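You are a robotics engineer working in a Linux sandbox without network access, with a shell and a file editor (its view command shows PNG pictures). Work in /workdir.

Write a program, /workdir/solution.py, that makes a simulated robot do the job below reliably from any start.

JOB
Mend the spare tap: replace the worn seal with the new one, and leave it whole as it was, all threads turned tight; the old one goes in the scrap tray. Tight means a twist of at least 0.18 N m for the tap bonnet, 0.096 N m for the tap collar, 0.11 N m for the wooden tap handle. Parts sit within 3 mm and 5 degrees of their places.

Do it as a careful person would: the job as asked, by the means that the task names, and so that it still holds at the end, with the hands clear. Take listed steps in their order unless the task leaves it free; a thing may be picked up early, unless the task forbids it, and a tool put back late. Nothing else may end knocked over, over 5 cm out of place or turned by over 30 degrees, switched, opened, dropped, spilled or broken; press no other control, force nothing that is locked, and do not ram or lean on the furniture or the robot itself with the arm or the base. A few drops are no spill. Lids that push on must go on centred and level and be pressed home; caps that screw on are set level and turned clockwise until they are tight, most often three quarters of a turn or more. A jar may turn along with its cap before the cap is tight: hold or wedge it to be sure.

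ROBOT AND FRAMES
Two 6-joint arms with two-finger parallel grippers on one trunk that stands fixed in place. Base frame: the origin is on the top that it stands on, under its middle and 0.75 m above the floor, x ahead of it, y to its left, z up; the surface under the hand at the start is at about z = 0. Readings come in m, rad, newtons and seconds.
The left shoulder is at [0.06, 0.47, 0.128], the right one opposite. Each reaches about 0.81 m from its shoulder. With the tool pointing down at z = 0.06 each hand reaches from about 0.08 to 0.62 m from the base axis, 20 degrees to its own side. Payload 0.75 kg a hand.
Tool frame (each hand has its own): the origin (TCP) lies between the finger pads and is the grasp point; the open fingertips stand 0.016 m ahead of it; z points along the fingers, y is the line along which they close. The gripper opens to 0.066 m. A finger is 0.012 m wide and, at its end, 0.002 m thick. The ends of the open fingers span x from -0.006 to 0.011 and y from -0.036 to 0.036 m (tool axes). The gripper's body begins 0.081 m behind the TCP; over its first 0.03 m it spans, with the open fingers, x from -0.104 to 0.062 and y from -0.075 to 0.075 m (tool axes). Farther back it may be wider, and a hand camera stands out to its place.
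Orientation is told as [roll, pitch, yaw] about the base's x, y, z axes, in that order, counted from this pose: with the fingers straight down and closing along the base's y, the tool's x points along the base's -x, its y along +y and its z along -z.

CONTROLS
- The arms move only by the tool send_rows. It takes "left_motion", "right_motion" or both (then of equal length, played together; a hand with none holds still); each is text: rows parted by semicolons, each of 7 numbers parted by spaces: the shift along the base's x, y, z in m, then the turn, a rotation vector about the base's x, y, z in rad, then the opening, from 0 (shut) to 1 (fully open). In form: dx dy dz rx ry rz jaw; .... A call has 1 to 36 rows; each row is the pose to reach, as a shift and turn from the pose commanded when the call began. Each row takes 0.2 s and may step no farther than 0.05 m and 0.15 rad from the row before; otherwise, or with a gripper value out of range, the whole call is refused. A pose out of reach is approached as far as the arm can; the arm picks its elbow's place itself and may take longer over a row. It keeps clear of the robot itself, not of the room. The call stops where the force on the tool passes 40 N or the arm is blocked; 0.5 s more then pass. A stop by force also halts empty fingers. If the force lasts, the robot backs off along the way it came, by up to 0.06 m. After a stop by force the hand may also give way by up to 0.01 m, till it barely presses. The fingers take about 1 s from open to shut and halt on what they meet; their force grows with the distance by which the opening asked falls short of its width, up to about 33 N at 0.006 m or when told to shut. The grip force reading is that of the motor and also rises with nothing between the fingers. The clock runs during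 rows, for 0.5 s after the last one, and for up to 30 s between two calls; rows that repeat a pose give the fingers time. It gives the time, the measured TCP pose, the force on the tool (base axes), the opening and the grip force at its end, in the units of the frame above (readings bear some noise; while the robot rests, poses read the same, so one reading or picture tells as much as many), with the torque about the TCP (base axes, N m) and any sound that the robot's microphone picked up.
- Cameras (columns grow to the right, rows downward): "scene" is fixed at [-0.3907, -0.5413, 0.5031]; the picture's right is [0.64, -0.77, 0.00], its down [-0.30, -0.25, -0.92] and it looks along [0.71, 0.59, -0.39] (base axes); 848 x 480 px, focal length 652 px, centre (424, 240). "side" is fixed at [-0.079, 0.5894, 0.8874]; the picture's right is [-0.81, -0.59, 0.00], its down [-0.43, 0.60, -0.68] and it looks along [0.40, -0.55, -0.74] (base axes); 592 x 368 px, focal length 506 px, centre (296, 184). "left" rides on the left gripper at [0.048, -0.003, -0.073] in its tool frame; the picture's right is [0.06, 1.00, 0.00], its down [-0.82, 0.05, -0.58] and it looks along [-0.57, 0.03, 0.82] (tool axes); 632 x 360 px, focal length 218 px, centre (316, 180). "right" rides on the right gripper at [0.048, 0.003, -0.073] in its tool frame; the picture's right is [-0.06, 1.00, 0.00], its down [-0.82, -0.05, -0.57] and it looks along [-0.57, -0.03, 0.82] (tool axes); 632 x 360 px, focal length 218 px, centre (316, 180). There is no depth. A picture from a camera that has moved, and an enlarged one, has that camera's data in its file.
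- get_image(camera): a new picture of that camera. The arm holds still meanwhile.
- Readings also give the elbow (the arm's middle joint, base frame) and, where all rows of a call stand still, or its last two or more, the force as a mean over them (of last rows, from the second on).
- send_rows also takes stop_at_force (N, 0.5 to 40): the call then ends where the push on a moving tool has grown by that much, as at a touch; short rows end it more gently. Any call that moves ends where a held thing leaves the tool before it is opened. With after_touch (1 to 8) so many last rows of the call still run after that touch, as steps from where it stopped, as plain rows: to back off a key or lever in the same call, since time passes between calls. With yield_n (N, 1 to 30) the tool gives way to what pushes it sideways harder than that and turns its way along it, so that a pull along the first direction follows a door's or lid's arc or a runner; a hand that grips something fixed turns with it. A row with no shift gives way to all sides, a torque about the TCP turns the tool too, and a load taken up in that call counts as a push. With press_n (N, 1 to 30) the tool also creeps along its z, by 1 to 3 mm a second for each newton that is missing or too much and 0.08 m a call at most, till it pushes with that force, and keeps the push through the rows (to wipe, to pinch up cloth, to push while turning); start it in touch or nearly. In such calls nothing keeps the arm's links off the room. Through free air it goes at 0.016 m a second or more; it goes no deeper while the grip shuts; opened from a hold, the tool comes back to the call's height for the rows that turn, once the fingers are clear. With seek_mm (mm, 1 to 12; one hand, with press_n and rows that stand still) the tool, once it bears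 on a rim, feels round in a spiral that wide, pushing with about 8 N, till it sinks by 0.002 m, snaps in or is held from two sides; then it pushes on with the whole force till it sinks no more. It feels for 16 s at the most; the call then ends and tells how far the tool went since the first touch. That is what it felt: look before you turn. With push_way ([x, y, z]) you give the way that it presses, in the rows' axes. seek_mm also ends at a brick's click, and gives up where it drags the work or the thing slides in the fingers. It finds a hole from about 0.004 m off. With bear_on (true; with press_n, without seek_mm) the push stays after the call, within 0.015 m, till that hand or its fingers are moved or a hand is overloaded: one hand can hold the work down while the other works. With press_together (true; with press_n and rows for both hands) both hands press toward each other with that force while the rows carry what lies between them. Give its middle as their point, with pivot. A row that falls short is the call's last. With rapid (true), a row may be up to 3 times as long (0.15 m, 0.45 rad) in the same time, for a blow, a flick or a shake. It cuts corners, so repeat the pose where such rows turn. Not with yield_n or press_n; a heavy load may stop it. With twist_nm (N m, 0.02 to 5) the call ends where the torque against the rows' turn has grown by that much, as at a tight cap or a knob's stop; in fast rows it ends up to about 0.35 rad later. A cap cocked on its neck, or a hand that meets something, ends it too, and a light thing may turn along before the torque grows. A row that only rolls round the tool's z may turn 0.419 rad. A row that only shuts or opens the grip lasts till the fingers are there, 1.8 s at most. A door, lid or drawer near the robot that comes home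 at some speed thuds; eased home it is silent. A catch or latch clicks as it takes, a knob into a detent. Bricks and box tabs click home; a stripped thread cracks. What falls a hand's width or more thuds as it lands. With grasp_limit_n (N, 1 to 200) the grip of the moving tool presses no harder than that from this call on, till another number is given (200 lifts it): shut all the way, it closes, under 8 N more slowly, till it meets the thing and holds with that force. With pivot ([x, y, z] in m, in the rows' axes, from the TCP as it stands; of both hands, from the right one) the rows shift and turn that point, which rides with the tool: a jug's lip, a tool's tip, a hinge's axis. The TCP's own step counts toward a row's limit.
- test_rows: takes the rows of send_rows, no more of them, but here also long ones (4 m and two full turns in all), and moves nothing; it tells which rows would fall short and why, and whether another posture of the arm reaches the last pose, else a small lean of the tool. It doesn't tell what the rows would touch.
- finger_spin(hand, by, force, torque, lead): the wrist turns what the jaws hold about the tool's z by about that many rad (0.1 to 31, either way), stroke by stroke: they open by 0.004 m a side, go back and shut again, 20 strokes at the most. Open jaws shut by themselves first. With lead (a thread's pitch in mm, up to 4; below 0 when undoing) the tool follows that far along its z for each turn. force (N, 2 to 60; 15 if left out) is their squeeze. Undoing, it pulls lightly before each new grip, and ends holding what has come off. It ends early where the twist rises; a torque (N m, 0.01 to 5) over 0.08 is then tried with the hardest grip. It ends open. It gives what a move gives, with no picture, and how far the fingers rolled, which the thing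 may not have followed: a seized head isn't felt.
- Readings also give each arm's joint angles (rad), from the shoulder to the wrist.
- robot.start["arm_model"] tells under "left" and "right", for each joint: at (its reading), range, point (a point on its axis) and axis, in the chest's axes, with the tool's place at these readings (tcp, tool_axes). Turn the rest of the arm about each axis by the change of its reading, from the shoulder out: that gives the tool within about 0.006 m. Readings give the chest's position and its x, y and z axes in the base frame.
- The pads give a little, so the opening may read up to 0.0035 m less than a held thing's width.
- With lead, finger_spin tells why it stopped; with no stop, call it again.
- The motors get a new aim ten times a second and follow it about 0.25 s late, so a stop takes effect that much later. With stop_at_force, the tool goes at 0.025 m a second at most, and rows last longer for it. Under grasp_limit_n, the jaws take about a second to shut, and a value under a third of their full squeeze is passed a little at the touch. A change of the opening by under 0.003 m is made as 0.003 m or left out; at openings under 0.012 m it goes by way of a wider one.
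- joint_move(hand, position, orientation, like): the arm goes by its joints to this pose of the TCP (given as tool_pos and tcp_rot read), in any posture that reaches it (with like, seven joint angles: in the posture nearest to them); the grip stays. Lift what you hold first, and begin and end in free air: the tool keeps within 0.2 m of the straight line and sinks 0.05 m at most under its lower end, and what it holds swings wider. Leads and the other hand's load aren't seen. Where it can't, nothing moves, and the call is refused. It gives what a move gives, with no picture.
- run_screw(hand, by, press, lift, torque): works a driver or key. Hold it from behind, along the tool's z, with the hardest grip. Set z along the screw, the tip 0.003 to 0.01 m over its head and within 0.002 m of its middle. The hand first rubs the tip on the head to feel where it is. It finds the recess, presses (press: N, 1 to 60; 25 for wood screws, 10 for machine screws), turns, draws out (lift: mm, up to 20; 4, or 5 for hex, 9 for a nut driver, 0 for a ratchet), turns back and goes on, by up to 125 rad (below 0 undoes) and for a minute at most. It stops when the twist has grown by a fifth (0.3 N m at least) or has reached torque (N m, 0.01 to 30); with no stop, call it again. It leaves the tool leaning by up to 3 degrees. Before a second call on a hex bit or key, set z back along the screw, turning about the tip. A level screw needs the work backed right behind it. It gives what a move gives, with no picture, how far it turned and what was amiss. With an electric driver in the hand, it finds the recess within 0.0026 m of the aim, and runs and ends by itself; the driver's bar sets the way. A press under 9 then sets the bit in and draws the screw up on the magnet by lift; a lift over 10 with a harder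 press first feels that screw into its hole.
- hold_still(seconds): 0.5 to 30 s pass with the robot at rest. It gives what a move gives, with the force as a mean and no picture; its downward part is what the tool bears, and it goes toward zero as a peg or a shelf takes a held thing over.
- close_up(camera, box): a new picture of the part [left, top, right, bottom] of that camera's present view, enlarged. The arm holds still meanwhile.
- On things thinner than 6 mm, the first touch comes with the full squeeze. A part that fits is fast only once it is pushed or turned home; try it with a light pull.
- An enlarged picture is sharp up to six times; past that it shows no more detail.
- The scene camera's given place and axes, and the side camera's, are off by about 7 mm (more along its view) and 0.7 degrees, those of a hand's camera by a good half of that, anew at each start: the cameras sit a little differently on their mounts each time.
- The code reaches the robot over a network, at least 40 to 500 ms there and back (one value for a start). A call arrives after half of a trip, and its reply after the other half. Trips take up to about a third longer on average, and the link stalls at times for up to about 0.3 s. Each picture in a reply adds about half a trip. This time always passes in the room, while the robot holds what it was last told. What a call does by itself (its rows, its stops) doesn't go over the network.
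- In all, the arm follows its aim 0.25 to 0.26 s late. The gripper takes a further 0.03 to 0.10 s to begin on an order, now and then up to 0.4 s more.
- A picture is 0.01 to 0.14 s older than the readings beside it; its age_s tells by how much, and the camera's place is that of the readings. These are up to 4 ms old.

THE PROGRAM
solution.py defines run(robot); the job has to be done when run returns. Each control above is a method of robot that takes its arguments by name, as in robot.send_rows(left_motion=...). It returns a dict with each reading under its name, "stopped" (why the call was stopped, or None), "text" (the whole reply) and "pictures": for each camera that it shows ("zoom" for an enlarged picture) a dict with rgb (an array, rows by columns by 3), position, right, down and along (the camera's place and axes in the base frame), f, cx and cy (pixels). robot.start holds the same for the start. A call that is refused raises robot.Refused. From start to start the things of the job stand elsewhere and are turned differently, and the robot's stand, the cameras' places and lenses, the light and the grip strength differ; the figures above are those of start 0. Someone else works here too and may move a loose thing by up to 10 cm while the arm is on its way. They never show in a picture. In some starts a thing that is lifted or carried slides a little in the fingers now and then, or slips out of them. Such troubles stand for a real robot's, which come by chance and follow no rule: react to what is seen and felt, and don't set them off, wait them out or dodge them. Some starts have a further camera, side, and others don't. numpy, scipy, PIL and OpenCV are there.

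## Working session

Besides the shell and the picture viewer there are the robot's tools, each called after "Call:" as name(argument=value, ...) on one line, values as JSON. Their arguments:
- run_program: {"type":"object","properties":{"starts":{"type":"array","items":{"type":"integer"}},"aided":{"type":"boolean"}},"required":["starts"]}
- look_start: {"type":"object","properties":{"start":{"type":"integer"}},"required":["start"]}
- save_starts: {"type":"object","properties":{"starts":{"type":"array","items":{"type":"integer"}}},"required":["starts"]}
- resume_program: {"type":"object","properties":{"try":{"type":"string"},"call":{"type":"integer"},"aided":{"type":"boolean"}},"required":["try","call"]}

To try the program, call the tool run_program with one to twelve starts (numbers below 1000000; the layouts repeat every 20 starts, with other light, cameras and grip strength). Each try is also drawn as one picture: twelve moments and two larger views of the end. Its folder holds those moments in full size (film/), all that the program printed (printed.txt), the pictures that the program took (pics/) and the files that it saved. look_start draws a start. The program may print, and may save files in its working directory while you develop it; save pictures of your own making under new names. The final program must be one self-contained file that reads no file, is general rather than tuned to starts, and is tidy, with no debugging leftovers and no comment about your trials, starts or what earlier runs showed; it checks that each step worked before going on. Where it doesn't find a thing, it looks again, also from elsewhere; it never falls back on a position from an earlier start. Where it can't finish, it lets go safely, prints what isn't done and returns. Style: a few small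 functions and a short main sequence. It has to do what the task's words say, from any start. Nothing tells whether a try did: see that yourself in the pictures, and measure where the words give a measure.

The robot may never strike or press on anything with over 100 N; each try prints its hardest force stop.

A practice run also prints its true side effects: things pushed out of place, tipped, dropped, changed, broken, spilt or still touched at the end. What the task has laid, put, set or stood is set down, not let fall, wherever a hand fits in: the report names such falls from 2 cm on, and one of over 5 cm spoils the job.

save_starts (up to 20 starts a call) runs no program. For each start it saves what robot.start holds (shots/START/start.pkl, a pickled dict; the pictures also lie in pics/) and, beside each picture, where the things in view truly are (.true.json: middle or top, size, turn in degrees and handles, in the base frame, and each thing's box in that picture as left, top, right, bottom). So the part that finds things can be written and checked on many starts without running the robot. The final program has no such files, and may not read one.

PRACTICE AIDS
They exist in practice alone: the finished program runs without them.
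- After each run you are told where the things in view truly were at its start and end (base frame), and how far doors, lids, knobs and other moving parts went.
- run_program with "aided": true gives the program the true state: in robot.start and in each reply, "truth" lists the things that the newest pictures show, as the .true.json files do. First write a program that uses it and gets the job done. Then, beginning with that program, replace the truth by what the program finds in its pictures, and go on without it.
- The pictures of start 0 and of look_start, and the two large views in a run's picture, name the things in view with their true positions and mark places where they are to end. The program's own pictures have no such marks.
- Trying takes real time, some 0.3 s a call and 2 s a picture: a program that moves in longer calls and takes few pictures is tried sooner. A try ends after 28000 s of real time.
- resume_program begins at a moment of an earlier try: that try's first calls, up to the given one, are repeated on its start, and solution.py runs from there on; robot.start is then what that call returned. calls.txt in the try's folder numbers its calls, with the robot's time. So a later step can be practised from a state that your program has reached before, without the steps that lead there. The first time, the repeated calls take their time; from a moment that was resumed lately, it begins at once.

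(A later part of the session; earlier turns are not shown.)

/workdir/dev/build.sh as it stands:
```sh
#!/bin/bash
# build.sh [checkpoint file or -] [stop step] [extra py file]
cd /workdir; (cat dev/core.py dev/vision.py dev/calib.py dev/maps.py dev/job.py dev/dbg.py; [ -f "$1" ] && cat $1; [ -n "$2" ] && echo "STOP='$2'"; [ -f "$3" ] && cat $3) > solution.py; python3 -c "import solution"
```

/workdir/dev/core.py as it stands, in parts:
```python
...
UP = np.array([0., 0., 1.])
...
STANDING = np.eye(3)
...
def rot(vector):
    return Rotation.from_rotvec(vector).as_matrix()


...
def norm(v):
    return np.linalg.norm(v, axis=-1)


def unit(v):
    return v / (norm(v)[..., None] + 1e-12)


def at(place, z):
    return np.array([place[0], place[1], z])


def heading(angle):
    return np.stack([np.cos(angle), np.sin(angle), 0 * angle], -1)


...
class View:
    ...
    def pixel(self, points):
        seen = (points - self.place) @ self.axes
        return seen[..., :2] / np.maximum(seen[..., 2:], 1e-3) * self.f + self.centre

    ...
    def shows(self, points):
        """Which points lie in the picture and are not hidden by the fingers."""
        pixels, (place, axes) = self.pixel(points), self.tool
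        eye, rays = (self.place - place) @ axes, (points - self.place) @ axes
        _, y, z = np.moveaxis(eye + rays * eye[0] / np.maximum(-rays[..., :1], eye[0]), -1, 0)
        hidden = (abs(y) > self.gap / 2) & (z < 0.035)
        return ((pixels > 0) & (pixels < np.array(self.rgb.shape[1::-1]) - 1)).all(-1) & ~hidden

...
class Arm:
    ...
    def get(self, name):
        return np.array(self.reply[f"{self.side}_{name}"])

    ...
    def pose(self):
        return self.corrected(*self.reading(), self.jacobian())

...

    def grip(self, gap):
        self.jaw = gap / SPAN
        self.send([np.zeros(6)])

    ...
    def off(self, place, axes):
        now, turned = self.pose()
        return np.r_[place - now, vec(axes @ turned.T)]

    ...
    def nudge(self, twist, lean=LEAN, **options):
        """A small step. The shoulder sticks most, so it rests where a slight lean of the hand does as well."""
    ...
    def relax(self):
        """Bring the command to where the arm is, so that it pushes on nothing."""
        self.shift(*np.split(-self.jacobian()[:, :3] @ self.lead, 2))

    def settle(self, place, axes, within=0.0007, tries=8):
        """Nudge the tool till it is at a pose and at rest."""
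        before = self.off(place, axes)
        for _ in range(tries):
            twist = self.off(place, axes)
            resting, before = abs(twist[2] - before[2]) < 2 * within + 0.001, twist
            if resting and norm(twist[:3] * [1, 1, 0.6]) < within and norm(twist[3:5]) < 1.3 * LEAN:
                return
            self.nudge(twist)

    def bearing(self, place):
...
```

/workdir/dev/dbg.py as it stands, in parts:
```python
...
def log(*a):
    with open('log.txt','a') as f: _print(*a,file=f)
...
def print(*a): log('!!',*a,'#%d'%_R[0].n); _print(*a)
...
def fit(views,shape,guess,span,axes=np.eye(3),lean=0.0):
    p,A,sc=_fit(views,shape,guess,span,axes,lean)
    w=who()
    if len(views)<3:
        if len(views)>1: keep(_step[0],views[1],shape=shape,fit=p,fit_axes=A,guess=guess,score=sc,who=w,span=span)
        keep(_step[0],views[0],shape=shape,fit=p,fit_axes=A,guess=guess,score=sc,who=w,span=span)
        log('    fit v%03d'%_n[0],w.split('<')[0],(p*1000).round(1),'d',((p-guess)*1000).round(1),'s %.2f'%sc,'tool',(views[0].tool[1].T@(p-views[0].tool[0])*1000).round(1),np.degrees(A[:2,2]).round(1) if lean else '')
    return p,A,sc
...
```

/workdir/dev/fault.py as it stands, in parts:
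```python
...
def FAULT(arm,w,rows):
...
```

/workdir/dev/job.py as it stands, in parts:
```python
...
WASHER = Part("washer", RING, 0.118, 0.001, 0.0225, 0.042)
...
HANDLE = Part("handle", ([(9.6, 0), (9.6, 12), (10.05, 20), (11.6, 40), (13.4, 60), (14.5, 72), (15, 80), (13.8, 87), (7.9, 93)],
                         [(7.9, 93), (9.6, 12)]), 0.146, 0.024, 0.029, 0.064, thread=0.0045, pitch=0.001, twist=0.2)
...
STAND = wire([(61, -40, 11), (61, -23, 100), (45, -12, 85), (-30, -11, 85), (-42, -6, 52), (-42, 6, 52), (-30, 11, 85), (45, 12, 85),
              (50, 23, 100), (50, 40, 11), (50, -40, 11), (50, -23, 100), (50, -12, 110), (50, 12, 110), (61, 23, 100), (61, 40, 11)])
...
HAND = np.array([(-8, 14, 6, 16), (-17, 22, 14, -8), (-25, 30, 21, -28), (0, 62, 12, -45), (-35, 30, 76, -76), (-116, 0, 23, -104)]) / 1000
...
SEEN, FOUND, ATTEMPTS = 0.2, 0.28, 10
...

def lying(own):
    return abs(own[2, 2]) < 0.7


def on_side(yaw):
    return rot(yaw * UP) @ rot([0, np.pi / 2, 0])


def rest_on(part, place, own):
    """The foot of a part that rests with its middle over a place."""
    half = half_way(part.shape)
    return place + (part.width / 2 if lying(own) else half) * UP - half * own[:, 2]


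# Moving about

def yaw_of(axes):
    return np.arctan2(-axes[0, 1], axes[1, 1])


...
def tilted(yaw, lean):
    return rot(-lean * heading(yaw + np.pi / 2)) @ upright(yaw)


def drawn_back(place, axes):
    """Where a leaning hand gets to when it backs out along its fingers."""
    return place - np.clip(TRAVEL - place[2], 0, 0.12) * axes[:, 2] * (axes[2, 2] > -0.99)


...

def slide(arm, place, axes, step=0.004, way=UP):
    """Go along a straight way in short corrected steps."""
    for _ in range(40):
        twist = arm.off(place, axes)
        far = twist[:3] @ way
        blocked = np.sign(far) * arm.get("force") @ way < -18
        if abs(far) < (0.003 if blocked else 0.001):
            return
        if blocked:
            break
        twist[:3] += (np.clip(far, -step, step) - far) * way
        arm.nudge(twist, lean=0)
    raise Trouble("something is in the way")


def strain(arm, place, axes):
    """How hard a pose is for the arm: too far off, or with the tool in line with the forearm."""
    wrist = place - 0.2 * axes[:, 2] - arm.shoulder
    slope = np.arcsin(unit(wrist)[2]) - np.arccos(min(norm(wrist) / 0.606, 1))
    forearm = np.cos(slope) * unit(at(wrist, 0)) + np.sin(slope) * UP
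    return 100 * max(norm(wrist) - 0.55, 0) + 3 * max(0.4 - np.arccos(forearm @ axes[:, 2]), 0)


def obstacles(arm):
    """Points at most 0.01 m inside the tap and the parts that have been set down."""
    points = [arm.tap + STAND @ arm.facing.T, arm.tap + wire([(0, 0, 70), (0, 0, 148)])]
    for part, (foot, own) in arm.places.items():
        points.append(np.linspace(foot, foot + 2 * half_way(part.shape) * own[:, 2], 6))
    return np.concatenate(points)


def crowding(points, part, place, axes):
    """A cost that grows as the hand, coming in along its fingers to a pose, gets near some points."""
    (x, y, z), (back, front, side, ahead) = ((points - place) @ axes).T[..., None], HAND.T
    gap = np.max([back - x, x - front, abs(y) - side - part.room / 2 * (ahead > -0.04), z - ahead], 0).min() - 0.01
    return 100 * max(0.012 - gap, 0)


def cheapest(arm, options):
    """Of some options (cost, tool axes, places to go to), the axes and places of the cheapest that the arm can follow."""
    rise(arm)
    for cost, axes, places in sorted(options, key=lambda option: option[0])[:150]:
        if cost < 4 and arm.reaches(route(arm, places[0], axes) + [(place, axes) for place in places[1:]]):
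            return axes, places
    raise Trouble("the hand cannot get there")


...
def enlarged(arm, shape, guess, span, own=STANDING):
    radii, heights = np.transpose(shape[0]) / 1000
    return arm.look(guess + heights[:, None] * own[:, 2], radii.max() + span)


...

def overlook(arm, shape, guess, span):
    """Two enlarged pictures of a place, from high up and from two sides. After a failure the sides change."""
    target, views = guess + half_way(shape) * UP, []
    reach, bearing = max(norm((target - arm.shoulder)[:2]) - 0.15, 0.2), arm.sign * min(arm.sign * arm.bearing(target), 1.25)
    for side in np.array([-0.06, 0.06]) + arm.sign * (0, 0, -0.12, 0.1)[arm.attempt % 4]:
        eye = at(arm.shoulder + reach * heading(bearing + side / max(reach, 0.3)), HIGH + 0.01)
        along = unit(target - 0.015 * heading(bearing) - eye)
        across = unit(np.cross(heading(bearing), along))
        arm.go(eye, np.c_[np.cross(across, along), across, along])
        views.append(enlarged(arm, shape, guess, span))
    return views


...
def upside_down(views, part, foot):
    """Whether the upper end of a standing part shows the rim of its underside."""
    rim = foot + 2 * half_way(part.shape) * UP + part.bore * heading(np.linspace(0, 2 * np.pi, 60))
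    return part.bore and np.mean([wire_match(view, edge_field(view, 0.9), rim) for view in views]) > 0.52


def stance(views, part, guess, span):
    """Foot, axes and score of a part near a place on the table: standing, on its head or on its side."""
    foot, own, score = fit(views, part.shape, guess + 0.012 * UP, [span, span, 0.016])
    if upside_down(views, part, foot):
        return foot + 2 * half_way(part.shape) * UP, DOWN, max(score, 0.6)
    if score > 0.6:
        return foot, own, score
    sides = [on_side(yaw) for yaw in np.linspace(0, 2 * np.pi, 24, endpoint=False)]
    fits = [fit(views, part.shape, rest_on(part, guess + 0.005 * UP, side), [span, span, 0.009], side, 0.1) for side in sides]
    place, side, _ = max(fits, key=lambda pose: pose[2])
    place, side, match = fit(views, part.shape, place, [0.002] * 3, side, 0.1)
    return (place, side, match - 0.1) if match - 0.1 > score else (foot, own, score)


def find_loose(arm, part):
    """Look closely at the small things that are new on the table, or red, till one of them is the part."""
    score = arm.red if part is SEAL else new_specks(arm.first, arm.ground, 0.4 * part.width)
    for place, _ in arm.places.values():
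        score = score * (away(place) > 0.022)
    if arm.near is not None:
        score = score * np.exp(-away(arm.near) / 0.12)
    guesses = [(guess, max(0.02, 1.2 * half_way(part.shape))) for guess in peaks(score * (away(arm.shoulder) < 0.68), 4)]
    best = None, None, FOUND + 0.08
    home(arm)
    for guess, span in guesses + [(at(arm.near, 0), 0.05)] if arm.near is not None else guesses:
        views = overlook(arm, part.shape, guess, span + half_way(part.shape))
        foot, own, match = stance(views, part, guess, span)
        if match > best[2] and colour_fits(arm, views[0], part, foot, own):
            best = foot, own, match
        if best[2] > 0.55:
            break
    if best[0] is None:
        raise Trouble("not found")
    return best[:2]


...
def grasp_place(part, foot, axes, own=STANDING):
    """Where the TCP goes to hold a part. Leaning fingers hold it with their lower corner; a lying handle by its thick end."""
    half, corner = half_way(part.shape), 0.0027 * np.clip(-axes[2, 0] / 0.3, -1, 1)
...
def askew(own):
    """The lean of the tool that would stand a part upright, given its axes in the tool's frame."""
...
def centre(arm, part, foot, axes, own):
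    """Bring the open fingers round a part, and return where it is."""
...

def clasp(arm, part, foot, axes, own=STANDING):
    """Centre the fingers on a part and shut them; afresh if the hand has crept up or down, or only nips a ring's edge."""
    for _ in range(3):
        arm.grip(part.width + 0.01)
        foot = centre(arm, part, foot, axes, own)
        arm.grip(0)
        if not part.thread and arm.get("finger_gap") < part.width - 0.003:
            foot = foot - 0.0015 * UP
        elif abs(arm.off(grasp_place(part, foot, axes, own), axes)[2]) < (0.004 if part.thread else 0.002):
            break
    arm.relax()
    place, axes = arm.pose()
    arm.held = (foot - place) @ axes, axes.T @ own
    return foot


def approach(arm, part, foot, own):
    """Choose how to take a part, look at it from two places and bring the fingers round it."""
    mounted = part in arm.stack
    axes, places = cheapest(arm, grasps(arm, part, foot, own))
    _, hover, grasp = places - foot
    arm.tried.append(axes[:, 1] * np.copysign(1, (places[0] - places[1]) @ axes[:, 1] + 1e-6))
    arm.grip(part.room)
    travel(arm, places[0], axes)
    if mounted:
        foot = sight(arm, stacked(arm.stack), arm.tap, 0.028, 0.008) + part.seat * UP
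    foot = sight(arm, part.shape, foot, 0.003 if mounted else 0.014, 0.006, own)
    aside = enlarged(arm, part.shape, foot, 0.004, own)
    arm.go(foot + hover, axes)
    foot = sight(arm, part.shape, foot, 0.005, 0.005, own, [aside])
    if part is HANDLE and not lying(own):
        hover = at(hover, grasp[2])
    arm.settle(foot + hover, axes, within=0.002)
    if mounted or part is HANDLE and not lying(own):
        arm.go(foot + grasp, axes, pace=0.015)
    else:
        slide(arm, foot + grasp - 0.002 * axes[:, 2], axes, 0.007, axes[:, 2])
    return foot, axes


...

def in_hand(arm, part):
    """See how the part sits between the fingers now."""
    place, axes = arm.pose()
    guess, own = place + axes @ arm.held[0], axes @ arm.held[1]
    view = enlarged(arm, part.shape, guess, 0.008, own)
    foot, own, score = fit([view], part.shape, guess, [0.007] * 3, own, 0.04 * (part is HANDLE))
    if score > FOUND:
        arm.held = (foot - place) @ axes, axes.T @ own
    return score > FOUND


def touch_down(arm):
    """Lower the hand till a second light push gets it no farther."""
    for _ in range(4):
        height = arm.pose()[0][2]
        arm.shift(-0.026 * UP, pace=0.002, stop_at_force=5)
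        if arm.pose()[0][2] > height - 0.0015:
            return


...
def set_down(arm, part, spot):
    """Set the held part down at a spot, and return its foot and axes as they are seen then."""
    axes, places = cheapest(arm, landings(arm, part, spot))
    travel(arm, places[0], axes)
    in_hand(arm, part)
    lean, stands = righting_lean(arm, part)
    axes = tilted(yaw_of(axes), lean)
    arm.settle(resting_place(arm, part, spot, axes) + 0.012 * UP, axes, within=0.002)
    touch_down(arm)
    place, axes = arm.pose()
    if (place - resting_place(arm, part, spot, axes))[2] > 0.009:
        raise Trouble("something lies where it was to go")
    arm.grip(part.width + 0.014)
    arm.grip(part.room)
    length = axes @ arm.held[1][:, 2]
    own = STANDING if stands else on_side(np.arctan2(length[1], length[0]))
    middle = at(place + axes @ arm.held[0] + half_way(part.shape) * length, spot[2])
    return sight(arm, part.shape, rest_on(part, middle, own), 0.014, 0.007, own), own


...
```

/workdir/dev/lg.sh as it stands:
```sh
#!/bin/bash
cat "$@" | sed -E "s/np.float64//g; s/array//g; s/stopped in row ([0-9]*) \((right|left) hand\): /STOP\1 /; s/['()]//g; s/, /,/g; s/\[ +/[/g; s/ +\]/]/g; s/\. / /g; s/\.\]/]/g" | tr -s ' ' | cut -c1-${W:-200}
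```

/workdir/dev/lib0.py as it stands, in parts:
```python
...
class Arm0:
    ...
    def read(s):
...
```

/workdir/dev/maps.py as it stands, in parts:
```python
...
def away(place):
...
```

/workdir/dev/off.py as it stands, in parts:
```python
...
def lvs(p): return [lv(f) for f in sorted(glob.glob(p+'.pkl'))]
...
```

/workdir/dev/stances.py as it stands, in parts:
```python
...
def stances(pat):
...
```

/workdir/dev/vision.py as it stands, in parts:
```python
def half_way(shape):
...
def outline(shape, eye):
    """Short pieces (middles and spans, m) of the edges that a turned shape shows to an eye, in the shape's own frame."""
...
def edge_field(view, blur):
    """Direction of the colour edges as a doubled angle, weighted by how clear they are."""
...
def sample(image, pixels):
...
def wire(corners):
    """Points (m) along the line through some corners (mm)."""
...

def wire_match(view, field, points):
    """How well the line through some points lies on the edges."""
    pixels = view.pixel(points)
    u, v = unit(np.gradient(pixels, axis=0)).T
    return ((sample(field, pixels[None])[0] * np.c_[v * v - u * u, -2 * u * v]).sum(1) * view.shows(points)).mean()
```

```bash
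cd /workdir; python3 - <<'E'
s=open('dev/vision.py').read()
a=s.index('def wire_match')
s=s[:a]+'''def on_edges(view, field, points, spans):
    """For short pieces of line, how well each lies on an edge."""
    pixels = view.pixel(points)
    u, v = unit(view.pixel(points + spans) - pixels).T
    return (sample(field, pixels[None])[0] * np.c_[v * v - u * u, -2 * u * v]).sum(1) * view.shows(points)


def wire_match(view, field, points):
    return on_edges(view, field, points, np.gradient(points, axis=0)).mean()


def weakest_half(views, shape, foot, axes):
    """How well a shape's outline lies on the edges in the half where it does so least; low for a chance likeness."""
    halves = 0
    for view in views:
        points, spans = (pieces @ axes.T for pieces in outline(shape, (view.place - foot) @ axes))
        sides = (points - points.mean(0)) @ heading(np.arange(12) * np.pi / 6).T > 0
        halves = halves + on_edges(view, edge_field(view, 1.1), foot + points, spans) @ sides / sides.sum(0)
    return halves.min() / len(views)
'''
open('dev/vision.py','w').write(s)
E
cat > /tmp/t.py <<'E'
import sys; sys.argv=['x']; __name__='m'
exec(open('/workdir/dev/stances.py').read())
import collections
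R=collections.defaultdict(list)
for c in stances('032*'):
    if c['T'] is None: continue
    T,t=c['T']; part=c['part'].split('_')[1]; r=60 if part=='handle' else 22
    ly=c['ls']-.1>c['s']; p=c['lp'] if ly else c['p']; n=c['ln'] if ly else c['n']; s=c['ls'] if ly else c['s']
    if s<.3: continue
    vs=lvs(c['d']+'/v%03d_*'%n)+lvs(c['d']+'/v%03d_*'%(n-1))
    w=weakest_half(vs,vs[0].shape,vs[0].fit,vs[0].fit_axes)
    ok=norm((p-T)[:2])<r
    R[part,'lying' if ly else 'stand',('true%s'%('L' if 20<t<160 else 'S')) if ok else 'false'].append((round(float(w),2),s,c['d'][-3:]+':%d'%n))
for k in sorted(R): print(k,' '.join('%s/%s/%s'%x for x in sorted(R[k],reverse=k[2]=='false')[:7]),len(R[k]))
E
python3 /tmp/t.py
```

```text
('bonnet', 'lying', 'false') 0.27/0.4/125:1876 0.23/0.4/125:1558 0.21/0.39/122:1080 0.21/0.35/125:707 0.2/0.47/125:594 0.19/0.3/125:2090 0.17/0.3/125:2408 16
('bonnet', 'lying', 'trueL') 0.24/0.47/125:2518 0.32/0.48/125:759 0.34/0.47/125:438 0.38/0.51/125:1188 0.38/0.51/125:1454 0.4/0.47/125:922 0.41/0.53/125:2252 9
('bonnet', 'stand', 'trueS') 0.53/0.56/122:1082 0.55/0.59/129:109 0.58/0.64/138:925 0.61/0.67/128:120 0.64/0.71/138:71 0.65/0.73/127:304 0.66/0.71/123:183 7
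('collar', 'lying', 'trueL') 0.72/0.76/123:160 0.77/0.78/122:1007 2
('collar', 'stand', 'trueS') 0.71/0.72/125:311 0.79/0.79/138:48 0.82/0.83/121:147 0.85/0.85/128:96 4
('handle', 'lying', 'false') 0.25/0.39/122:497 0.1/0.35/122:763 2
('handle', 'lying', 'trueL') 0.17/0.42/123:340 0.23/0.51/125:131 0.25/0.42/122:393 0.3/0.51/122:341 0.34/0.55/122:127 0.36/0.5/122:445 0.37/0.56/125:235 29
('handle', 'stand', 'trueS') 0.58/0.7/123:88 0.65/0.69/138:25 0.69/0.75/121:24 3
('seal', 'lying', 'false') 0.5/0.39/128:1636 0.4/0.42/128:676 0.35/0.45/128:1052 0.34/0.42/128:1902 0.33/0.42/138:788 0.33/0.37/128:2538 0.32/0.43/128:1000 39
('seal', 'lying', 'trueL') 0.42/0.61/122:1996 0.47/0.61/122:1550 0.54/0.65/122:1223 0.55/0.6/122:2323 0.64/0.68/122:2265 0.65/0.69/122:2204 0.65/0.71/122:1877 17
('seal', 'stand', 'false') 0.83/0.83/122:1161 0.82/0.82/120:124 0.82/0.81/123:223 0.81/0.81/127:264 0.8/0.83/121:77 0.8/0.79/121:108 0.39/0.5/138:414 7
('seal', 'stand', 'trueS') 0.78/0.79/138:900 0.79/0.83/121:93 0.84/0.85/120:471 0.85/0.86/120:484 0.86/0.86/120:497 0.87/0.86/120:458 0.87/0.86/123:235 7
('washer', 'lying', 'false') 0.31/0.3/129:680 0.29/0.4/138:246 0.22/0.43/129:732 0.2/0.37/138:142 0.2/0.35/129:338 0.17/0.3/129:390 0.16/0.42/129:442 8
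('washer', 'lying', 'trueS') 0.58/0.69/129:228 1
('washer', 'stand', 'false') 0.83/0.83/138:248 0.81/0.81/138:278 0.79/0.8/138:280 0.73/0.74/127:231 0.62/0.66/138:90 5
('washer', 'stand', 'trueS') 0.02/0.52/129:734 0.03/0.5/129:444 0.4/0.47/129:526 0.43/0.5/129:236 0.65/0.66/129:502 0.7/0.69/129:808 0.74/0.76/138:267 16
```

```bash
cd /workdir; python3 - <<'E'
s=open('dev/vision.py').read()
a=s.index('def on_edges')
s=s[:a]+'''def wire_match(view, field, points):
    """How well the line through some points lies on the edges."""
    pixels = view.pixel(points)
    u, v = unit(np.gradient(pixels, axis=0)).T
    return ((sample(field, pixels[None])[0] * np.c_[v * v - u * u, -2 * u * v]).sum(1) * view.shows(points)).mean()
'''
open('dev/vision.py','w').write(s)
E
cat > /tmp/t.py <<'E'
exec(open('/workdir/dev/off.py').read())
pts=np.concatenate([STAND,wire([(0,0,70),(0,0,148)])])
def gap(place,axes,room):
    (x, y, z), (back, front, side, ahead) = ((pts - place) @ axes).T[..., None], HAND.T
    return np.max([back - x, x - front, abs(y) - side - room / 2 * (ahead > -0.04), z - ahead], 0).min()
for leans in ([-0.6, -0.4, -0.2, 0, 0.2, 0.4, 0.55, 0.7],[-.75,-0.6, -0.4, -0.2, 0, 0.2, 0.4, 0.55, 0.7,.85,1.0]):
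  print(leans)
  for y in (0,.015,.03,.045,.06):
    row=[]
    for x in np.arange(-.06,.046,.015):
        best=-1
        for yaw in np.arange(0,6.28,.2):
            for l in leans:
                A=tilted(yaw,l); p=grasp_place(WASHER,np.array([x,y,.011]),A)
                g=min(gap(p,A,.042),gap(p+.012*UP,A,.042))
                if g>best: best,bl=g,l
        row.append('%3d(%+.2f)'%(best*1e3,bl))
    print(y,*row)
print(tilted(0,.7).round(2))
E
python3 /tmp/t.py
```

```text
[-0.6, -0.4, -0.2, 0, 0.2, 0.4, 0.55, 0.7]
0  12(+0.70)   2(+0.70)  -4(+0.70)  -3(+0.70)  -2(+0.70)  -4(+0.70)  -9(+0.70)  -8(+0.70)
0.015  13(+0.70)   5(+0.70)   5(+0.70)   6(+0.70)   5(+0.70)   0(+0.70)  -6(+0.70)  -9(+0.70)
0.03  20(+0.70)  15(+0.70)  16(+0.70)  17(+0.70)   9(-0.60)   6(+0.70)  -2(+0.70)  -8(+0.70)
0.045  30(+0.70)  26(+0.70)  27(+0.70)  23(+0.70)  16(+0.70)  10(+0.70)   6(+0.70)   0(+0.70)
0.06  39(+0.55)  37(+0.70)  38(+0.70)  28(+0.70)  22(+0.70)  19(-0.60)  13(-0.60)   9(+0.70)
[-0.75, -0.6, -0.4, -0.2, 0, 0.2, 0.4, 0.55, 0.7, 0.85, 1.0]
0  19(+1.00)   9(+1.00)   4(+1.00)   5(+1.00)   4(+1.00)   1(+1.00)  -1(+1.00)  -4(+1.00)
0.015  20(+1.00)  13(+1.00)  12(+1.00)  13(+1.00)   8(+1.00)   3(+1.00)   0(+1.00)  -5(+1.00)
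0.03  25(+1.00)  22(+1.00)  22(+1.00)  21(+1.00)  14(+1.00)   7(+1.00)   3(+1.00)  -4(+1.00)
0.045  33(+0.85)  30(+1.00)  31(+1.00)  28(+1.00)  17(+0.85)  15(+1.00)   9(+1.00)   1(+1.00)
0.06  43(+0.85)  40(+0.85)  40(+0.85)  32(+1.00)  26(+1.00)  24(+1.00)  17(+1.00)  11(+1.00)
[[-0.76  0.    0.64]
 [-0.    1.   -0.  ]
 [-0.64 -0.   -0.76]]
```

```bash
cd /workdir; cp dev/job.py dev/old/job_v4.py; python3 - <<'E'
s=open('dev/job.py').read()
def rep(a,b):
    global s
    assert s.count(a)==1,(s.count(a),a)
    s=s.replace(a,b)
def between(a,b,new):
    global s
    i=s.index(a); j=s.index(b,i); s=s[:i]+new+s[j:]
between('def lying(own)','# Moving about','''def lying(own):
    return abs(own[2, 2]) < 0.95


def tipped(yaw, tilt=np.pi / 2):
    return rot(yaw * UP) @ rot([0, tilt, 0])


def rest_on(part, place, own):
    """The foot of a part that rests with its middle over a place."""
    half = half_way(part.shape)
    return place + (part.width / 2 * norm(own[:2, 2]) + half * abs(own[2, 2])) * UP - half * own[:, 2]


''')
rep('def slide(arm, place, axes, step=0.004, way=UP):\n    """Go along a straight way in short corrected steps."""','def slide(arm, place, axes, step=0.004, way=UP, slack=0.003):\n    """Go along a straight way in short corrected steps, to its end or to a stop within some slack of it."""')
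rep('''        blocked = np.sign(far) * arm.get("force") @ way < -18
        if abs(far) < (0.003 if blocked else 0.001):''','''        blocked = arm.blocked(far * way)
        if abs(far) < (slack if blocked else 0.001):''')
between('def strain(','def obstacles','''def strain(arm, place, axes):
    """How hard it is for the arm to get to a pose: too far off, or with the tool in line with the forearm."""
    wrist, back = np.array([place, drawn_back(place, axes)]) - 0.2 * axes[:, 2] - arm.shoulder
    slope = np.arcsin(unit(wrist)[2]) - np.arccos(min(norm(wrist) / 0.606, 1))
    forearm = np.cos(slope) * unit(at(wrist, 0)) + np.sin(slope) * UP
    return 100 * max(norm(wrist) - 0.55, norm(back) - 0.55, 0) + 3 * max(0.4 - np.arccos(forearm @ axes[:, 2]), 0)


''')
rep('"""Points at most 0.01 m inside the tap and the parts that have been set down."""','"""Points along the tap, its stand and the parts that have been set down."""')
rep('''z - ahead], 0).min() - 0.01
    return 100 * max(0.012 - gap, 0)''','''z - ahead], 0).min()
    return 100 * max(0.022 - gap, 0) if gap > 0.002 else np.inf''')
rep('if cost < 4 and arm.reaches','if cost < np.inf and arm.reaches')
rep('''    sides = [on_side(yaw) for yaw in np.linspace(0, 2 * np.pi, 24, endpoint=False)]
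''','''    tilts = [np.pi / 2] if part is HANDLE else [np.pi / 2, 1.0, 0.5]
    sides = [tipped(yaw, tilt) for yaw in np.linspace(0, 2 * np.pi, 24, endpoint=False) for tilt in tilts]
''')
rep('standing, on its head or on its side."""','standing, on its head, on its side or propped up."""')
rep('if upside_down(views, part, foot):','if score > FOUND and upside_down(views, part, foot):')
rep('score = score * np.exp(-away(arm.near) / 0.12)','score = score * (0.1 * arm.attempt + np.exp(-away(arm.near) / 0.12))')
rep('(away(arm.shoulder) < 0.68), 4)]','(away(arm.shoulder) < 0.68), 5)]')
between('def clasp(','    arm.relax()\n    place, axes = arm.pose()\n    arm.held','''def clasp(arm, part, foot, axes, own=STANDING):
    """Centre the fingers on a part and shut them; afresh if the hand has crept up or down meanwhile."""
    for _ in range(3):
        arm.grip(part.width + 0.01)
        foot = centre(arm, part, foot, axes, own)
        height = arm.pose()[0][2]
        arm.grip(0)
        if abs(arm.pose()[0][2] - height) < (0.003 if part.thread else 0.0015):
            break
''')
rep("axes, 0.007, axes[:, 2])","axes, 0.007, axes[:, 2], 0.008 if lying(own) else 0.003)")
between('def in_hand(','def touch_down','''def in_hand(arm, part):
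    """See how the part sits between the fingers now. The handle, if it lay on its side, may have swung round them."""
    place, axes = arm.pose()
    foot, own = place + axes @ arm.held[0], axes @ arm.held[1]
    view, angles = enlarged(arm, part.shape, foot, 0.008, own), [0]
    if part is HANDLE and abs(askew(arm.held[1])) > 0.3:
        angles = np.linspace(-0.45, 0.45, 7)
    fits = [fit([view], part.shape, place + swing @ (foot - place), [0.007] * 3, swing @ own, 0.04 * (part is HANDLE))
            for swing in rot(np.outer(angles, axes[:, 1]))]
    foot, own, score = max(fits, key=lambda found: found[2])
    if score > FOUND:
        arm.held = (foot - place) @ axes, axes.T @ own
    return score > FOUND


''')
rep('''    axes = tilted(yaw_of(axes), lean)
''','''    axes = tilted(yaw_of(axes), lean)
    if part is HANDLE:
        axes = rot(np.cross(axes @ arm.held[1][:, 2], UP)) @ axes
''')
rep("STANDING if stands else on_side(","STANDING if stands else tipped(")
open('dev/job.py','w').write(s)
s=open('dev/core.py').read()
rep('''    def grip(self, gap):''','''    def blocked(self, way):
        return self.get("force") @ unit(way) < -18

    def grip(self, gap):''')
rep('''        """Nudge the tool till it is at a pose and at rest."""''','''        """Nudge the tool till it is at a pose and at rest, or bears on something."""''')
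rep('''                return
            self.nudge(twist)''','''                return
            if self.blocked(twist[:3]):
                return self.relax()
            self.nudge(twist)''')
open('dev/core.py','w').write(s)
E
grep -n "on_side" dev/job.py; grep -n "def clasp" -A14 dev/old/job_v3.py; grep -h "grip<clasp" runs/031*/log.txt runs/032*/log.txt | wc -l
```

```text
279:def clasp(arm, part, foot, axes, own=STANDING):
280-    """Centre the fingers on a part and shut them, afresh if the hand has crept up or down meanwhile."""
281-    for _ in range(3):
282-        arm.grip(part.width + 0.01)
283-        foot = centre(arm, part, foot, axes, own)
284-        arm.grip(0)
285-        if abs(arm.off(grasp_place(part, foot, axes, own), axes)[2]) < (0.004 if part.thread else 0.002):
286-            break
287-    arm.relax()
288-    place, axes = arm.pose()
289-    arm.held = (foot - place) @ axes, axes.T @ own
290-    return foot
291-
292-
293-def approach(arm, part, foot, axes, own):
732
```

```bash
cd /workdir; python3 - <<'E'
s=open('dev/job.py').read()
a='''        height = arm.pose()[0][2]
        arm.grip(0)
        if abs(arm.pose()[0][2] - height) < (0.003 if part.thread else 0.0015):
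'''
assert a in s
s=s.replace(a,'''        arm.grip(0)
        if lying(own) or abs(arm.off(grasp_place(part, foot, axes, own), axes)[2]) < (0.004 if part.thread else 0.002):
''')
open('dev/job.py','w').write(s)
import re,glob,numpy as np,collections
R=collections.defaultdict(list)
for f in glob.glob('runs/0[23][0-9]*/log.txt'):
    if int(f[5:8])<26: continue
    for l in open(f):
        m=re.match(r' \. (\S+) #(\d+).* F \[(.*?)\]',l)
        if m: R[m[1].split('<')[0]].append((round(float(np.linalg.norm([float(x) for x in m[3].split()])),1),f[5:-8]+'#'+m[2]))
for k in('settle','follow','travel','sweep','overlook'):
    v=sorted(R[k],reverse=True); F=np.array([x[0] for x in v]); print(k,len(v),np.percentile(F,[50,90,99,99.9]).round(1),collections.Counter(x[1].split('#')[0] for x in v if x[0]>15))
E
```

```text
settle 6316 [ 2.9  5.5 22.6 38.2] Counter({'032_start120': 73, '032_start121': 25, '032_start138': 24, '027_start103': 2})
follow 2079 [3.  4.3 7.2 8.8] Counter()
travel 2561 [2.9 4.4 6.1 8.3] Counter({'027_start103': 2})
sweep 3066 [4.2 6.6 8.7 9.4] Counter()
overlook 1166 [3.  4.2 7.9 8.9] Counter()
```

```bash
cd /workdir; sed -i 's/^NEAR,ANY=.*/NEAR,ANY=0.25,0.35/' dev/fault.py; dev/build.sh - "" dev/fault.py; python3 -m pyflakes dev/job.py 2>/dev/null | head -3
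```

```text
(no output)
```

Call:
run_program(starts=[134,140,142,146,150,152,153,155,156,157], aided=true)

```text
start 134: the program ran to its end; ended at 3570 s after 2091 calls; force stops 0; side effects: tap scrap was pushed out of place; picture: runs/033_start134/film.png
truly, at the start (base frame, m): spare tap stand middle [0.325, -0.018, 0.076], turned -145.0 degrees; new seal middle [0.298, -0.221, 0.027], turned -76.0 degrees; tap bonnet middle [0.325, -0.018, 0.117], turned -145.0 degrees; tap collar middle [0.325, -0.018, 0.14], turned -145.0 degrees; wooden tap handle middle [0.325, -0.018, 0.193], turned -145.0 degrees; tap scrap top [0.306, 0.22, 0.004], turned -106.0 degrees; scrap tray middle [0.306, 0.22, 0.013], turned -106.0 degrees; seal board middle [0.298, -0.221, 0.017], turned -76.0 degrees; spare tap leaflet middle [0.593, -0.049, 0.133], turned -82.0 degrees
truly, at the end (base frame, m): spare tap stand middle [0.324, -0.018, 0.076], turned -145.0 degrees; new seal middle [0.323, -0.018, 0.115], turned 94.0 degrees; tap bonnet middle [0.324, -0.018, 0.117], turned -142.0 degrees; tap collar middle [0.324, -0.018, 0.14], turned -76.0 degrees; wooden tap handle middle [0.324, -0.018, 0.193], turned -90.0 degrees; worn seal middle [0.311, 0.21, 0.007], turned -152.0 degrees; tap scrap top [0.263, 0.206, 0.004], turned -44.0 degrees; seal board middle [0.298, -0.221, 0.017], turned -76.0 degrees; scrap tray middle [0.263, 0.206, 0.013], turned -44.0 degrees
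handle: the fingers are empty
washer: the fingers are empty
worn seal: the fingers are empty
worn seal: something is in the way
worn seal: something is in the way
washer: the fingers are empty
bonnet: the held thing left the tool
bonnet: not seen where it should be
bonnet: something is in the way
collar: the fingers are empty
handle: the fingers are empty

start 140: the program ran to its end; ended at 4056 s after 2799 calls; force stops 1, the hardest at 47 N; side effects: tap handle was dropped, not set down; tap bonnet was dropped, not set down; picture: runs/033_start140/film.png
truly, at the start (base frame, m): spare tap stand middle [0.217, -0.088, 0.076], turned -87.0 degrees; new seal middle [0.195, -0.315, 0.027], turned -108.0 degrees; tap bonnet middle [0.217, -0.088, 0.117], turned -87.0 degrees; tap collar middle [0.217, -0.088, 0.14], turned -87.0 degrees; wooden tap handle middle [0.217, -0.088, 0.193], turned -87.0 degrees; tap scrap top [0.232, 0.118, 0.004], turned -73.0 degrees; spare tap leaflet middle [0.49, -0.146, 0.133], turned -100.0 degrees; scrap tray middle [0.232, 0.118, 0.013], turned -73.0 degrees; seal board middle [0.195, -0.315, 0.017], turned -108.0 degrees
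truly, at the end (base frame, m): spare tap stand middle [0.217, -0.088, 0.076], turned -87.0 degrees; new seal middle [0.217, -0.088, 0.115], turned 64.0 degrees; tap bonnet middle [0.217, -0.088, 0.117], turned 156.0 degrees; tap collar middle [0.217, -0.088, 0.14], turned 129.0 degrees; wooden tap handle middle [0.217, -0.088, 0.193], turned 140.0 degrees; worn seal middle [0.232, 0.121, 0.007], turned -77.0 degrees; tap scrap top [0.232, 0.118, 0.004], turned -73.0 degrees; seal board middle [0.195, -0.315, 0.017], turned -108.0 degrees
collar: the fingers are empty
bonnet: the fingers are empty
washer: the fingers are empty
bonnet: the fingers are empty
bonnet: the held thing left the tool
bonnet: the force on the tool passed its limit at 47 N (the readings are from after the stop)
bonnet: something is in the way
bonnet: it has turned in the fingers
collar: the held thing left the tool
collar: its thread does not take
collar: its thread does not take
handle: the fingers are empty

start 142: the program ran to its end; ended at 3013 s after 1254 calls; force stops 0; side effects: tap worn was dropped, not set down; picture: runs/033_start142/film.png
truly, at the start (base frame, m): spare tap stand middle [0.267, -0.079, 0.076], turned -142.0 degrees; new seal middle [0.248, -0.35, 0.027], turned -85.0 degrees; tap bonnet middle [0.267, -0.079, 0.117], turned -142.0 degrees; tap collar middle [0.267, -0.079, 0.14], turned -142.0 degrees; wooden tap handle middle [0.267, -0.079, 0.193], turned -142.0 degrees; tap scrap top [0.336, 0.186, 0.004], turned -94.0 degrees; scrap tray middle [0.336, 0.186, 0.013], turned -94.0 degrees; seal board middle [0.248, -0.35, 0.017], turned -85.0 degrees; spare tap leaflet middle [0.595, -0.159, 0.133], turned -96.0 degrees
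truly, at the end (base frame, m): spare tap stand middle [0.267, -0.079, 0.076], turned -142.0 degrees; new seal middle [0.248, -0.35, 0.027], turned -85.0 degrees; friction washer middle [0.348, -0.44, 0.003], turned -66.0 degrees; tap bonnet middle [0.272, -0.483, 0.011], turned 67.0 degrees; tap collar middle [0.326, -0.54, 0.006], turned 55.0 degrees; wooden tap handle middle [0.504, -0.473, 0.047], turned -63.0 degrees; worn seal middle [0.069, 0.088, 0.011], turned -117.0 degrees; tap scrap top [0.337, 0.177, 0.004], turned -95.0 degrees; seal board middle [0.248, -0.35, 0.017], turned -85.0 degrees; scrap tray middle [0.337, 0.177, 0.013], turned -95.0 degrees
handle: the fingers are empty
washer: the fingers are empty
worn seal: the fingers are empty
worn seal: not seen where it should be
worn seal: not found
worn seal: not seen where it should be
worn seal: not seen where it should be
worn seal: not found
worn seal: not found
worn seal: something is in the way
worn seal: not seen where it should be
worn seal: not seen where it should be
Not done: scrap the worn seal; mount the new seal; mount the washer; mount the bonnet; mount the collar; mount the handle

start 146: the program ran to its end; ended at 2280 s after 1749 calls; force stops 0; side effects: none; picture: runs/033_start146/film.png
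truly, at the start (base frame, m): spare tap stand middle [0.268, -0.088, 0.076], turned -127.0 degrees; new seal middle [0.2, -0.313, 0.027], turned -58.0 degrees; tap bonnet middle [0.268, -0.088, 0.117], turned -127.0 degrees; tap collar middle [0.268, -0.088, 0.14], turned -127.0 degrees; wooden tap handle middle [0.268, -0.088, 0.193], turned -127.0 degrees; tap scrap top [0.226, 0.129, 0.004], turned -117.0 degrees; scrap tray middle [0.226, 0.129, 0.013], turned -117.0 degrees; spare tap leaflet middle [0.495, -0.084, 0.133], turned -91.0 degrees; seal board middle [0.2, -0.313, 0.017], turned -58.0 degrees
truly, at the end (base frame, m): spare tap stand middle [0.268, -0.088, 0.076], turned -127.0 degrees; new seal middle [0.268, -0.088, 0.115], turned 104.0 degrees; tap bonnet middle [0.268, -0.088, 0.117], turned -73.0 degrees; tap collar middle [0.268, -0.088, 0.14], turned -39.0 degrees; wooden tap handle middle [0.268, -0.088, 0.193], turned -144.0 degrees; worn seal middle [0.222, 0.131, 0.007], turned -137.0 degrees; tap scrap top [0.226, 0.129, 0.004], turned -117.0 degrees; seal board middle [0.197, -0.311, 0.017], turned -58.0 degrees
handle: the fingers are empty
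collar: the fingers are empty
collar: something is in the way
bonnet: the fingers are empty
washer: the held thing left the tool
worn seal: the fingers are empty
bonnet: something lies where it was to go
bonnet: the held thing left the tool
collar: the fingers are empty

start 150: the program ran to its end; ended at 4110 s after 2125 calls; force stops 0; side effects: none; picture: runs/033_start150/film.png
truly, at the start (base frame, m): spare tap stand middle [0.303, -0.091, 0.076], turned -54.0 degrees; new seal middle [0.257, -0.341, 0.027], turned -95.0 degrees; tap bonnet middle [0.303, -0.091, 0.117], turned -54.0 degrees; tap collar middle [0.303, -0.091, 0.14], turned -54.0 degrees; wooden tap handle middle [0.303, -0.091, 0.193], turned -54.0 degrees; tap scrap top [0.354, 0.15, 0.004], turned -93.0 degrees; scrap tray middle [0.354, 0.15, 0.013], turned -93.0 degrees; seal board middle [0.257, -0.341, 0.017], turned -95.0 degrees; spare tap leaflet middle [0.598, -0.002, 0.133], turned -81.0 degrees
truly, at the end (base frame, m): 
handle: the fingers are empty
handle: the hand cannot get there
bonnet: the fingers are empty
washer: the fingers are empty
worn seal: the fingers are empty
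new seal: the fingers are empty
washer: the fingers are empty
bonnet: something is in the way
bonnet: something is in the way
bonnet: something is in the way
bonnet: not found
bonnet: not found
bonnet: not found
bonnet: not found
bonnet: not seen where it should be
bonnet: the hand cannot get there
bonnet: the hand cannot get there
Not done: mount the bonnet; mount the collar; mount the handle

start 152: the program ran to its end; ended at 1859 s after 1369 calls; force stops 0; side effects: none; picture: runs/033_start152/film.png
truly, at the start (base frame, m): spare tap stand middle [0.178, -0.075, 0.076], turned -101.0 degrees; new seal middle [0.143, -0.247, 0.027], turned -118.0 degrees; tap bonnet middle [0.178, -0.075, 0.117], turned -101.0 degrees; tap collar middle [0.178, -0.075, 0.14], turned -101.0 degrees; wooden tap handle middle [0.178, -0.075, 0.193], turned -101.0 degrees; tap scrap top [0.173, 0.117, 0.004], turned -76.0 degrees; spare tap leaflet middle [0.446, 0.074, 0.133], turned -72.0 degrees; scrap tray middle [0.173, 0.117, 0.013], turned -76.0 degrees; seal board middle [0.143, -0.247, 0.017], turned -118.0 degrees
truly, at the end (base frame, m): spare tap stand middle [0.177, -0.075, 0.076], turned -101.0 degrees; new seal middle [0.177, -0.076, 0.115], turned -164.0 degrees; friction washer middle [0.178, -0.075, 0.121], turned 112.0 degrees; tap bonnet middle [0.177, -0.075, 0.117], turned -19.0 degrees; tap collar middle [0.177, -0.075, 0.14], turned -27.0 degrees; wooden tap handle middle [0.177, -0.075, 0.193], turned -160.0 degrees; worn seal middle [0.171, 0.118, 0.007], turned -98.0 degrees; tap scrap top [0.173, 0.117, 0.004], turned -76.0 degrees; seal board middle [0.143, -0.246, 0.017], turned -118.0 degrees
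handle: the fingers are empty
bonnet: the fingers are empty
washer: the fingers are empty
new seal: the fingers are empty
collar: the fingers are empty

start 153: the program ran to its end; ended at 1617 s after 1451 calls; force stops 0; side effects: none; picture: runs/033_start153/film.png
truly, at the start (base frame, m): spare tap stand middle [0.173, -0.086, 0.076], turned -58.0 degrees; new seal middle [0.177, -0.29, 0.027], turned -108.0 degrees; tap bonnet middle [0.173, -0.086, 0.117], turned -58.0 degrees; tap collar middle [0.173, -0.086, 0.14], turned -58.0 degrees; wooden tap handle middle [0.173, -0.086, 0.193], turned -58.0 degrees; tap scrap top [0.27, 0.178, 0.004], turned -103.0 degrees; spare tap leaflet middle [0.497, -0.128, 0.133], turned -89.0 degrees; scrap tray middle [0.27, 0.178, 0.013], turned -103.0 degrees; seal board middle [0.177, -0.29, 0.017], turned -108.0 degrees
truly, at the end (base frame, m): spare tap stand middle [0.173, -0.087, 0.076], turned -58.0 degrees; new seal middle [0.174, -0.087, 0.115], turned -11.0 degrees; tap bonnet middle [0.173, -0.087, 0.117], turned 61.0 degrees; tap collar middle [0.173, -0.087, 0.14], turned -46.0 degrees; wooden tap handle middle [0.173, -0.087, 0.193], turned -155.0 degrees; worn seal middle [0.268, 0.177, 0.007], turned -36.0 degrees; tap scrap top [0.27, 0.178, 0.004], turned -103.0 degrees; seal board middle [0.177, -0.29, 0.017], turned -108.0 degrees; scrap tray middle [0.27, 0.178, 0.013], turned -103.0 degrees
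new seal: the fingers are empty
washer: the fingers are empty
bonnet: the fingers are empty
collar: the fingers are empty
handle: the fingers are empty

start 155: the program ran to its end; ended at 2966 s after 1020 calls; force stops 0; side effects: none; picture: runs/033_start155/film.png
truly, at the start (base frame, m): spare tap stand middle [0.171, -0.034, 0.076], turned -70.0 degrees; new seal middle [0.224, -0.272, 0.027], turned -81.0 degrees; tap bonnet middle [0.171, -0.034, 0.117], turned -70.0 degrees; tap collar middle [0.171, -0.034, 0.14], turned -70.0 degrees; wooden tap handle middle [0.171, -0.034, 0.193], turned -70.0 degrees; tap scrap top [0.301, 0.153, 0.004], turned -84.0 degrees; scrap tray middle [0.301, 0.153, 0.013], turned -84.0 degrees; spare tap leaflet middle [0.544, -0.052, 0.133], turned -91.0 degrees; seal board middle [0.224, -0.272, 0.017], turned -81.0 degrees
truly, at the end (base frame, m): spare tap stand middle [0.171, -0.034, 0.076], turned -70.0 degrees; new seal middle [0.224, -0.272, 0.027], turned -81.0 degrees; friction washer middle [0.171, -0.035, 0.121], turned -71.0 degrees; tap bonnet middle [0.169, -0.039, 0.141], turned -138.0 degrees; tap collar middle [0.26, -0.455, 0.006], turned 151.0 degrees; wooden tap handle middle [0.498, -0.466, 0.047], turned -4.0 degrees; worn seal middle [0.171, -0.034, 0.115], turned -70.0 degrees; tap scrap top [0.301, 0.153, 0.004], turned -84.0 degrees; seal board middle [0.224, -0.272, 0.017], turned -81.0 degrees
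handle: the fingers are empty
collar: the fingers are empty
bonnet: the fingers are empty
bonnet: not found
bonnet: not found
bonnet: not found
bonnet: not found
bonnet: not found
bonnet: not found
bonnet: not found
bonnet: not found
bonnet: not found
Not done: park the bonnet; park the washer; scrap the worn seal; mount the new seal; mount the washer; mount the bonnet; mount the collar; mount the handle

start 156: the program ran to its end; ended at 1579 s after 1366 calls; force stops 0; side effects: none; picture: runs/033_start156/film.png
truly, at the start (base frame, m): spare tap stand middle [0.248, -0.088, 0.076], turned -63.0 degrees; new seal middle [0.203, -0.287, 0.027], turned -80.0 degrees; tap bonnet middle [0.248, -0.088, 0.117], turned -63.0 degrees; tap collar middle [0.248, -0.088, 0.14], turned -63.0 degrees; wooden tap handle middle [0.248, -0.088, 0.193], turned -63.0 degrees; tap scrap top [0.288, 0.144, 0.004], turned -79.0 degrees; scrap tray middle [0.288, 0.144, 0.013], turned -79.0 degrees; seal board middle [0.203, -0.287, 0.017], turned -80.0 degrees; spare tap leaflet middle [0.542, -0.028, 0.133], turned -97.0 degrees
truly, at the end (base frame, m): spare tap stand middle [0.248, -0.087, 0.076], turned -63.0 degrees; new seal middle [0.247, -0.087, 0.115], turned 54.0 degrees; tap bonnet middle [0.248, -0.087, 0.117], turned -57.0 degrees; tap collar middle [0.248, -0.087, 0.14], turned -1.0 degrees; wooden tap handle middle [0.248, -0.087, 0.193], turned 26.0 degrees; worn seal middle [0.286, 0.15, 0.007], turned -55.0 degrees; tap scrap top [0.289, 0.144, 0.004], turned -79.0 degrees; seal board middle [0.203, -0.287, 0.017], turned -80.0 degrees
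handle: the fingers are empty
collar: the fingers are empty
bonnet: the fingers are empty
washer: the fingers are empty
washer: the fingers are empty
collar: the held thing left the tool

start 157: the program ran to its end; ended at 2118 s after 1348 calls; force stops 0; side effects: tap bonnet was dropped, not set down; tap handle was dropped, not set down; picture: runs/033_start157/film.png
truly, at the start (base frame, m): spare tap stand middle [0.18, -0.02, 0.076], turned -121.0 degrees; new seal middle [0.11, -0.302, 0.027], turned -101.0 degrees; tap bonnet middle [0.18, -0.02, 0.117], turned -121.0 degrees; tap collar middle [0.18, -0.02, 0.14], turned -121.0 degrees; wooden tap handle middle [0.18, -0.02, 0.193], turned -121.0 degrees; tap scrap top [0.198, 0.193, 0.004], turned -87.0 degrees; spare tap leaflet middle [0.448, 0.051, 0.133], turned -79.0 degrees; scrap tray middle [0.198, 0.193, 0.013], turned -87.0 degrees; seal board middle [0.11, -0.302, 0.017], turned -101.0 degrees
truly, at the end (base frame, m): spare tap stand middle [0.179, -0.02, 0.076], turned -120.0 degrees; new seal middle [0.179, -0.02, 0.115], turned 37.0 degrees; friction washer middle [0.179, -0.02, 0.121], turned 36.0 degrees; tap bonnet middle [0.179, -0.02, 0.117], turned -2.0 degrees; tap collar middle [0.179, -0.02, 0.14], turned -65.0 degrees; wooden tap handle middle [0.179, -0.02, 0.193], turned -6.0 degrees; worn seal middle [0.197, 0.194, 0.007], turned -107.0 degrees; tap scrap top [0.199, 0.193, 0.004], turned -87.0 degrees; seal board middle [0.11, -0.303, 0.017], turned -101.0 degrees; scrap tray middle [0.199, 0.193, 0.013], turned -87.0 degrees
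handle: the fingers are empty
bonnet: the fingers are empty
bonnet: the fingers are empty
```

```bash
cd /workdir; cat > dev/sum.sh <<'E'
#!/bin/bash
# sum.sh run_dir [from pattern]
grep -E '^(!!|   stock)' /workdir/runs/$1/log.txt | awk -v p="${2:-.}" '$0~p{f=1} f' | sed -E "s/np.float64//; s/\(the readings.*\)//; s/stand \[.*\] -?[0-9.]+\/0 ([a-z])/\1/; s/FAULT \[[^]]*\]/FAULT/" | awk '{k=substr($0,1,8); if(k=="   stock"){ s=$0; sub(/\[[^]]*\] facing [-0-9]*/,"",s); if(s==last) next; last=s; print s} else print}' | cut -c1-110 | /workdir/dev/lg.sh | head -${3:-30}
E
chmod +x dev/sum.sh; echo 134; dev/sum.sh 033_start134 "worn seal: the f" 16; echo 140; dev/sum.sh 033_start140 "bonnet: the held" 18; echo 142; dev/sum.sh 033_start142 "worn seal: the f" 16; echo 146; dev/sum.sh 033_start146 "bonnet: some" 6; echo 150; dev/sum.sh 033_start150 "bonnet: some" 14; echo 155; dev/sum.sh 033_start155 "collar: the" 7
```

```text
134
!! worn seal: the fingers are empty #594
 stock 0 worn [326,181,7] 164.0/0
!! worn seal: something is in the way #657
 stock 0 worn [329,179,7] 165.0/0
!! worn seal: something is in the way #724
 stock 0 worn [332,177,7] 166.0/0
!! FAULT to tap 0.126 z 0.205
!! washer: the fingers are empty #943
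 stock 1 washer [219,-130,3] -100.0/180
!! bonnet: the held thing left the tool #1091
 stock 2 bonnet [301,-382,11] -132.0/180
!! bonnet: not seen where it should be #1160
!! bonnet: something is in the way #1325
 stock 2 bonnet [249,-475,16] 87.0/90
!! FAULT to tap 0.428 z 0.211
!! collar: the fingers are empty #1662
140
!! bonnet: the held thing left the tool #1110
 stock 2 bonnet [344,-497,16] 80.0/90
!! bonnet: the force on the tool passed its limit at 47 N #1247
 stock 2 bonnet [267,-481,16] -84.0/90
!! bonnet: something is in the way #1487
 stock 2 bonnet [344,-553,11] -160.0/179
!! bonnet: it has turned in the fingers #1759
 stock 2 bonnet [261,-513,16] -103.0/90
!! collar: the held thing left the tool #2126
 stock 3 collar [356,-596,6] -137.0/180
!! collar: its thread does not take #2226
 stock 3 collar [339,-472,6] -108.0/180
!! collar: its thread does not take #2356
 stock 3 collar [328,-554,6] -125.0/180
!! FAULT to tap 0.091 z 0.208
!! handle: the fingers are empty #2657
 stock 4 handle [163,-201,47] 32.0/0
142
!! worn seal: the fingers are empty #581
 stock 0 worn [69,88,11] -117.0/90
!! worn seal: not seen where it should be #656
!! worn seal: not found #723
!! worn seal: not seen where it should be #811
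!! worn seal: not seen where it should be #885
!! worn seal: not found #950
!! worn seal: not found #1015
!! worn seal: something is in the way #1098
!! worn seal: not seen where it should be #1175
!! worn seal: not seen where it should be #1249
!! Not done: scrap the worn seal; mount the new seal; mount the washer; mount the bonnet; mount the collar; mo
146
!! bonnet: something lies where it was to go #1116
 stock 2 bonnet [238,-488,11] 80.0/0
!! bonnet: the held thing left the tool #1212
 stock 2 bonnet [261,-488,16] 95.0/90
!! FAULT to tap 0.328 z 0.211
!! collar: the fingers are empty #1471
150
!! bonnet: something is in the way #1298
 stock 2 bonnet [247,-471,16] -92.0/90
!! bonnet: something is in the way #1427
!! bonnet: something is in the way #1590
!! bonnet: not found #1658
!! bonnet: not found #1723
!! bonnet: not found #1787
!! bonnet: not found #1851
!! bonnet: not seen where it should be #1927
!! bonnet: the hand cannot get there #2025
!! bonnet: the hand cannot get there #2121
!! Not done: mount the bonnet; mount the collar; mount the handle #2121
155
!! collar: the fingers are empty #278
 stock 3 collar [341,-472,6] 146.0/0
!! FAULT to tap 0.030 z 0.206
!! bonnet: the fingers are empty #433
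 stock 2 bonnet [169,-39,141] -138.0/34
!! bonnet: not found #498
!! bonnet: not found #563
```

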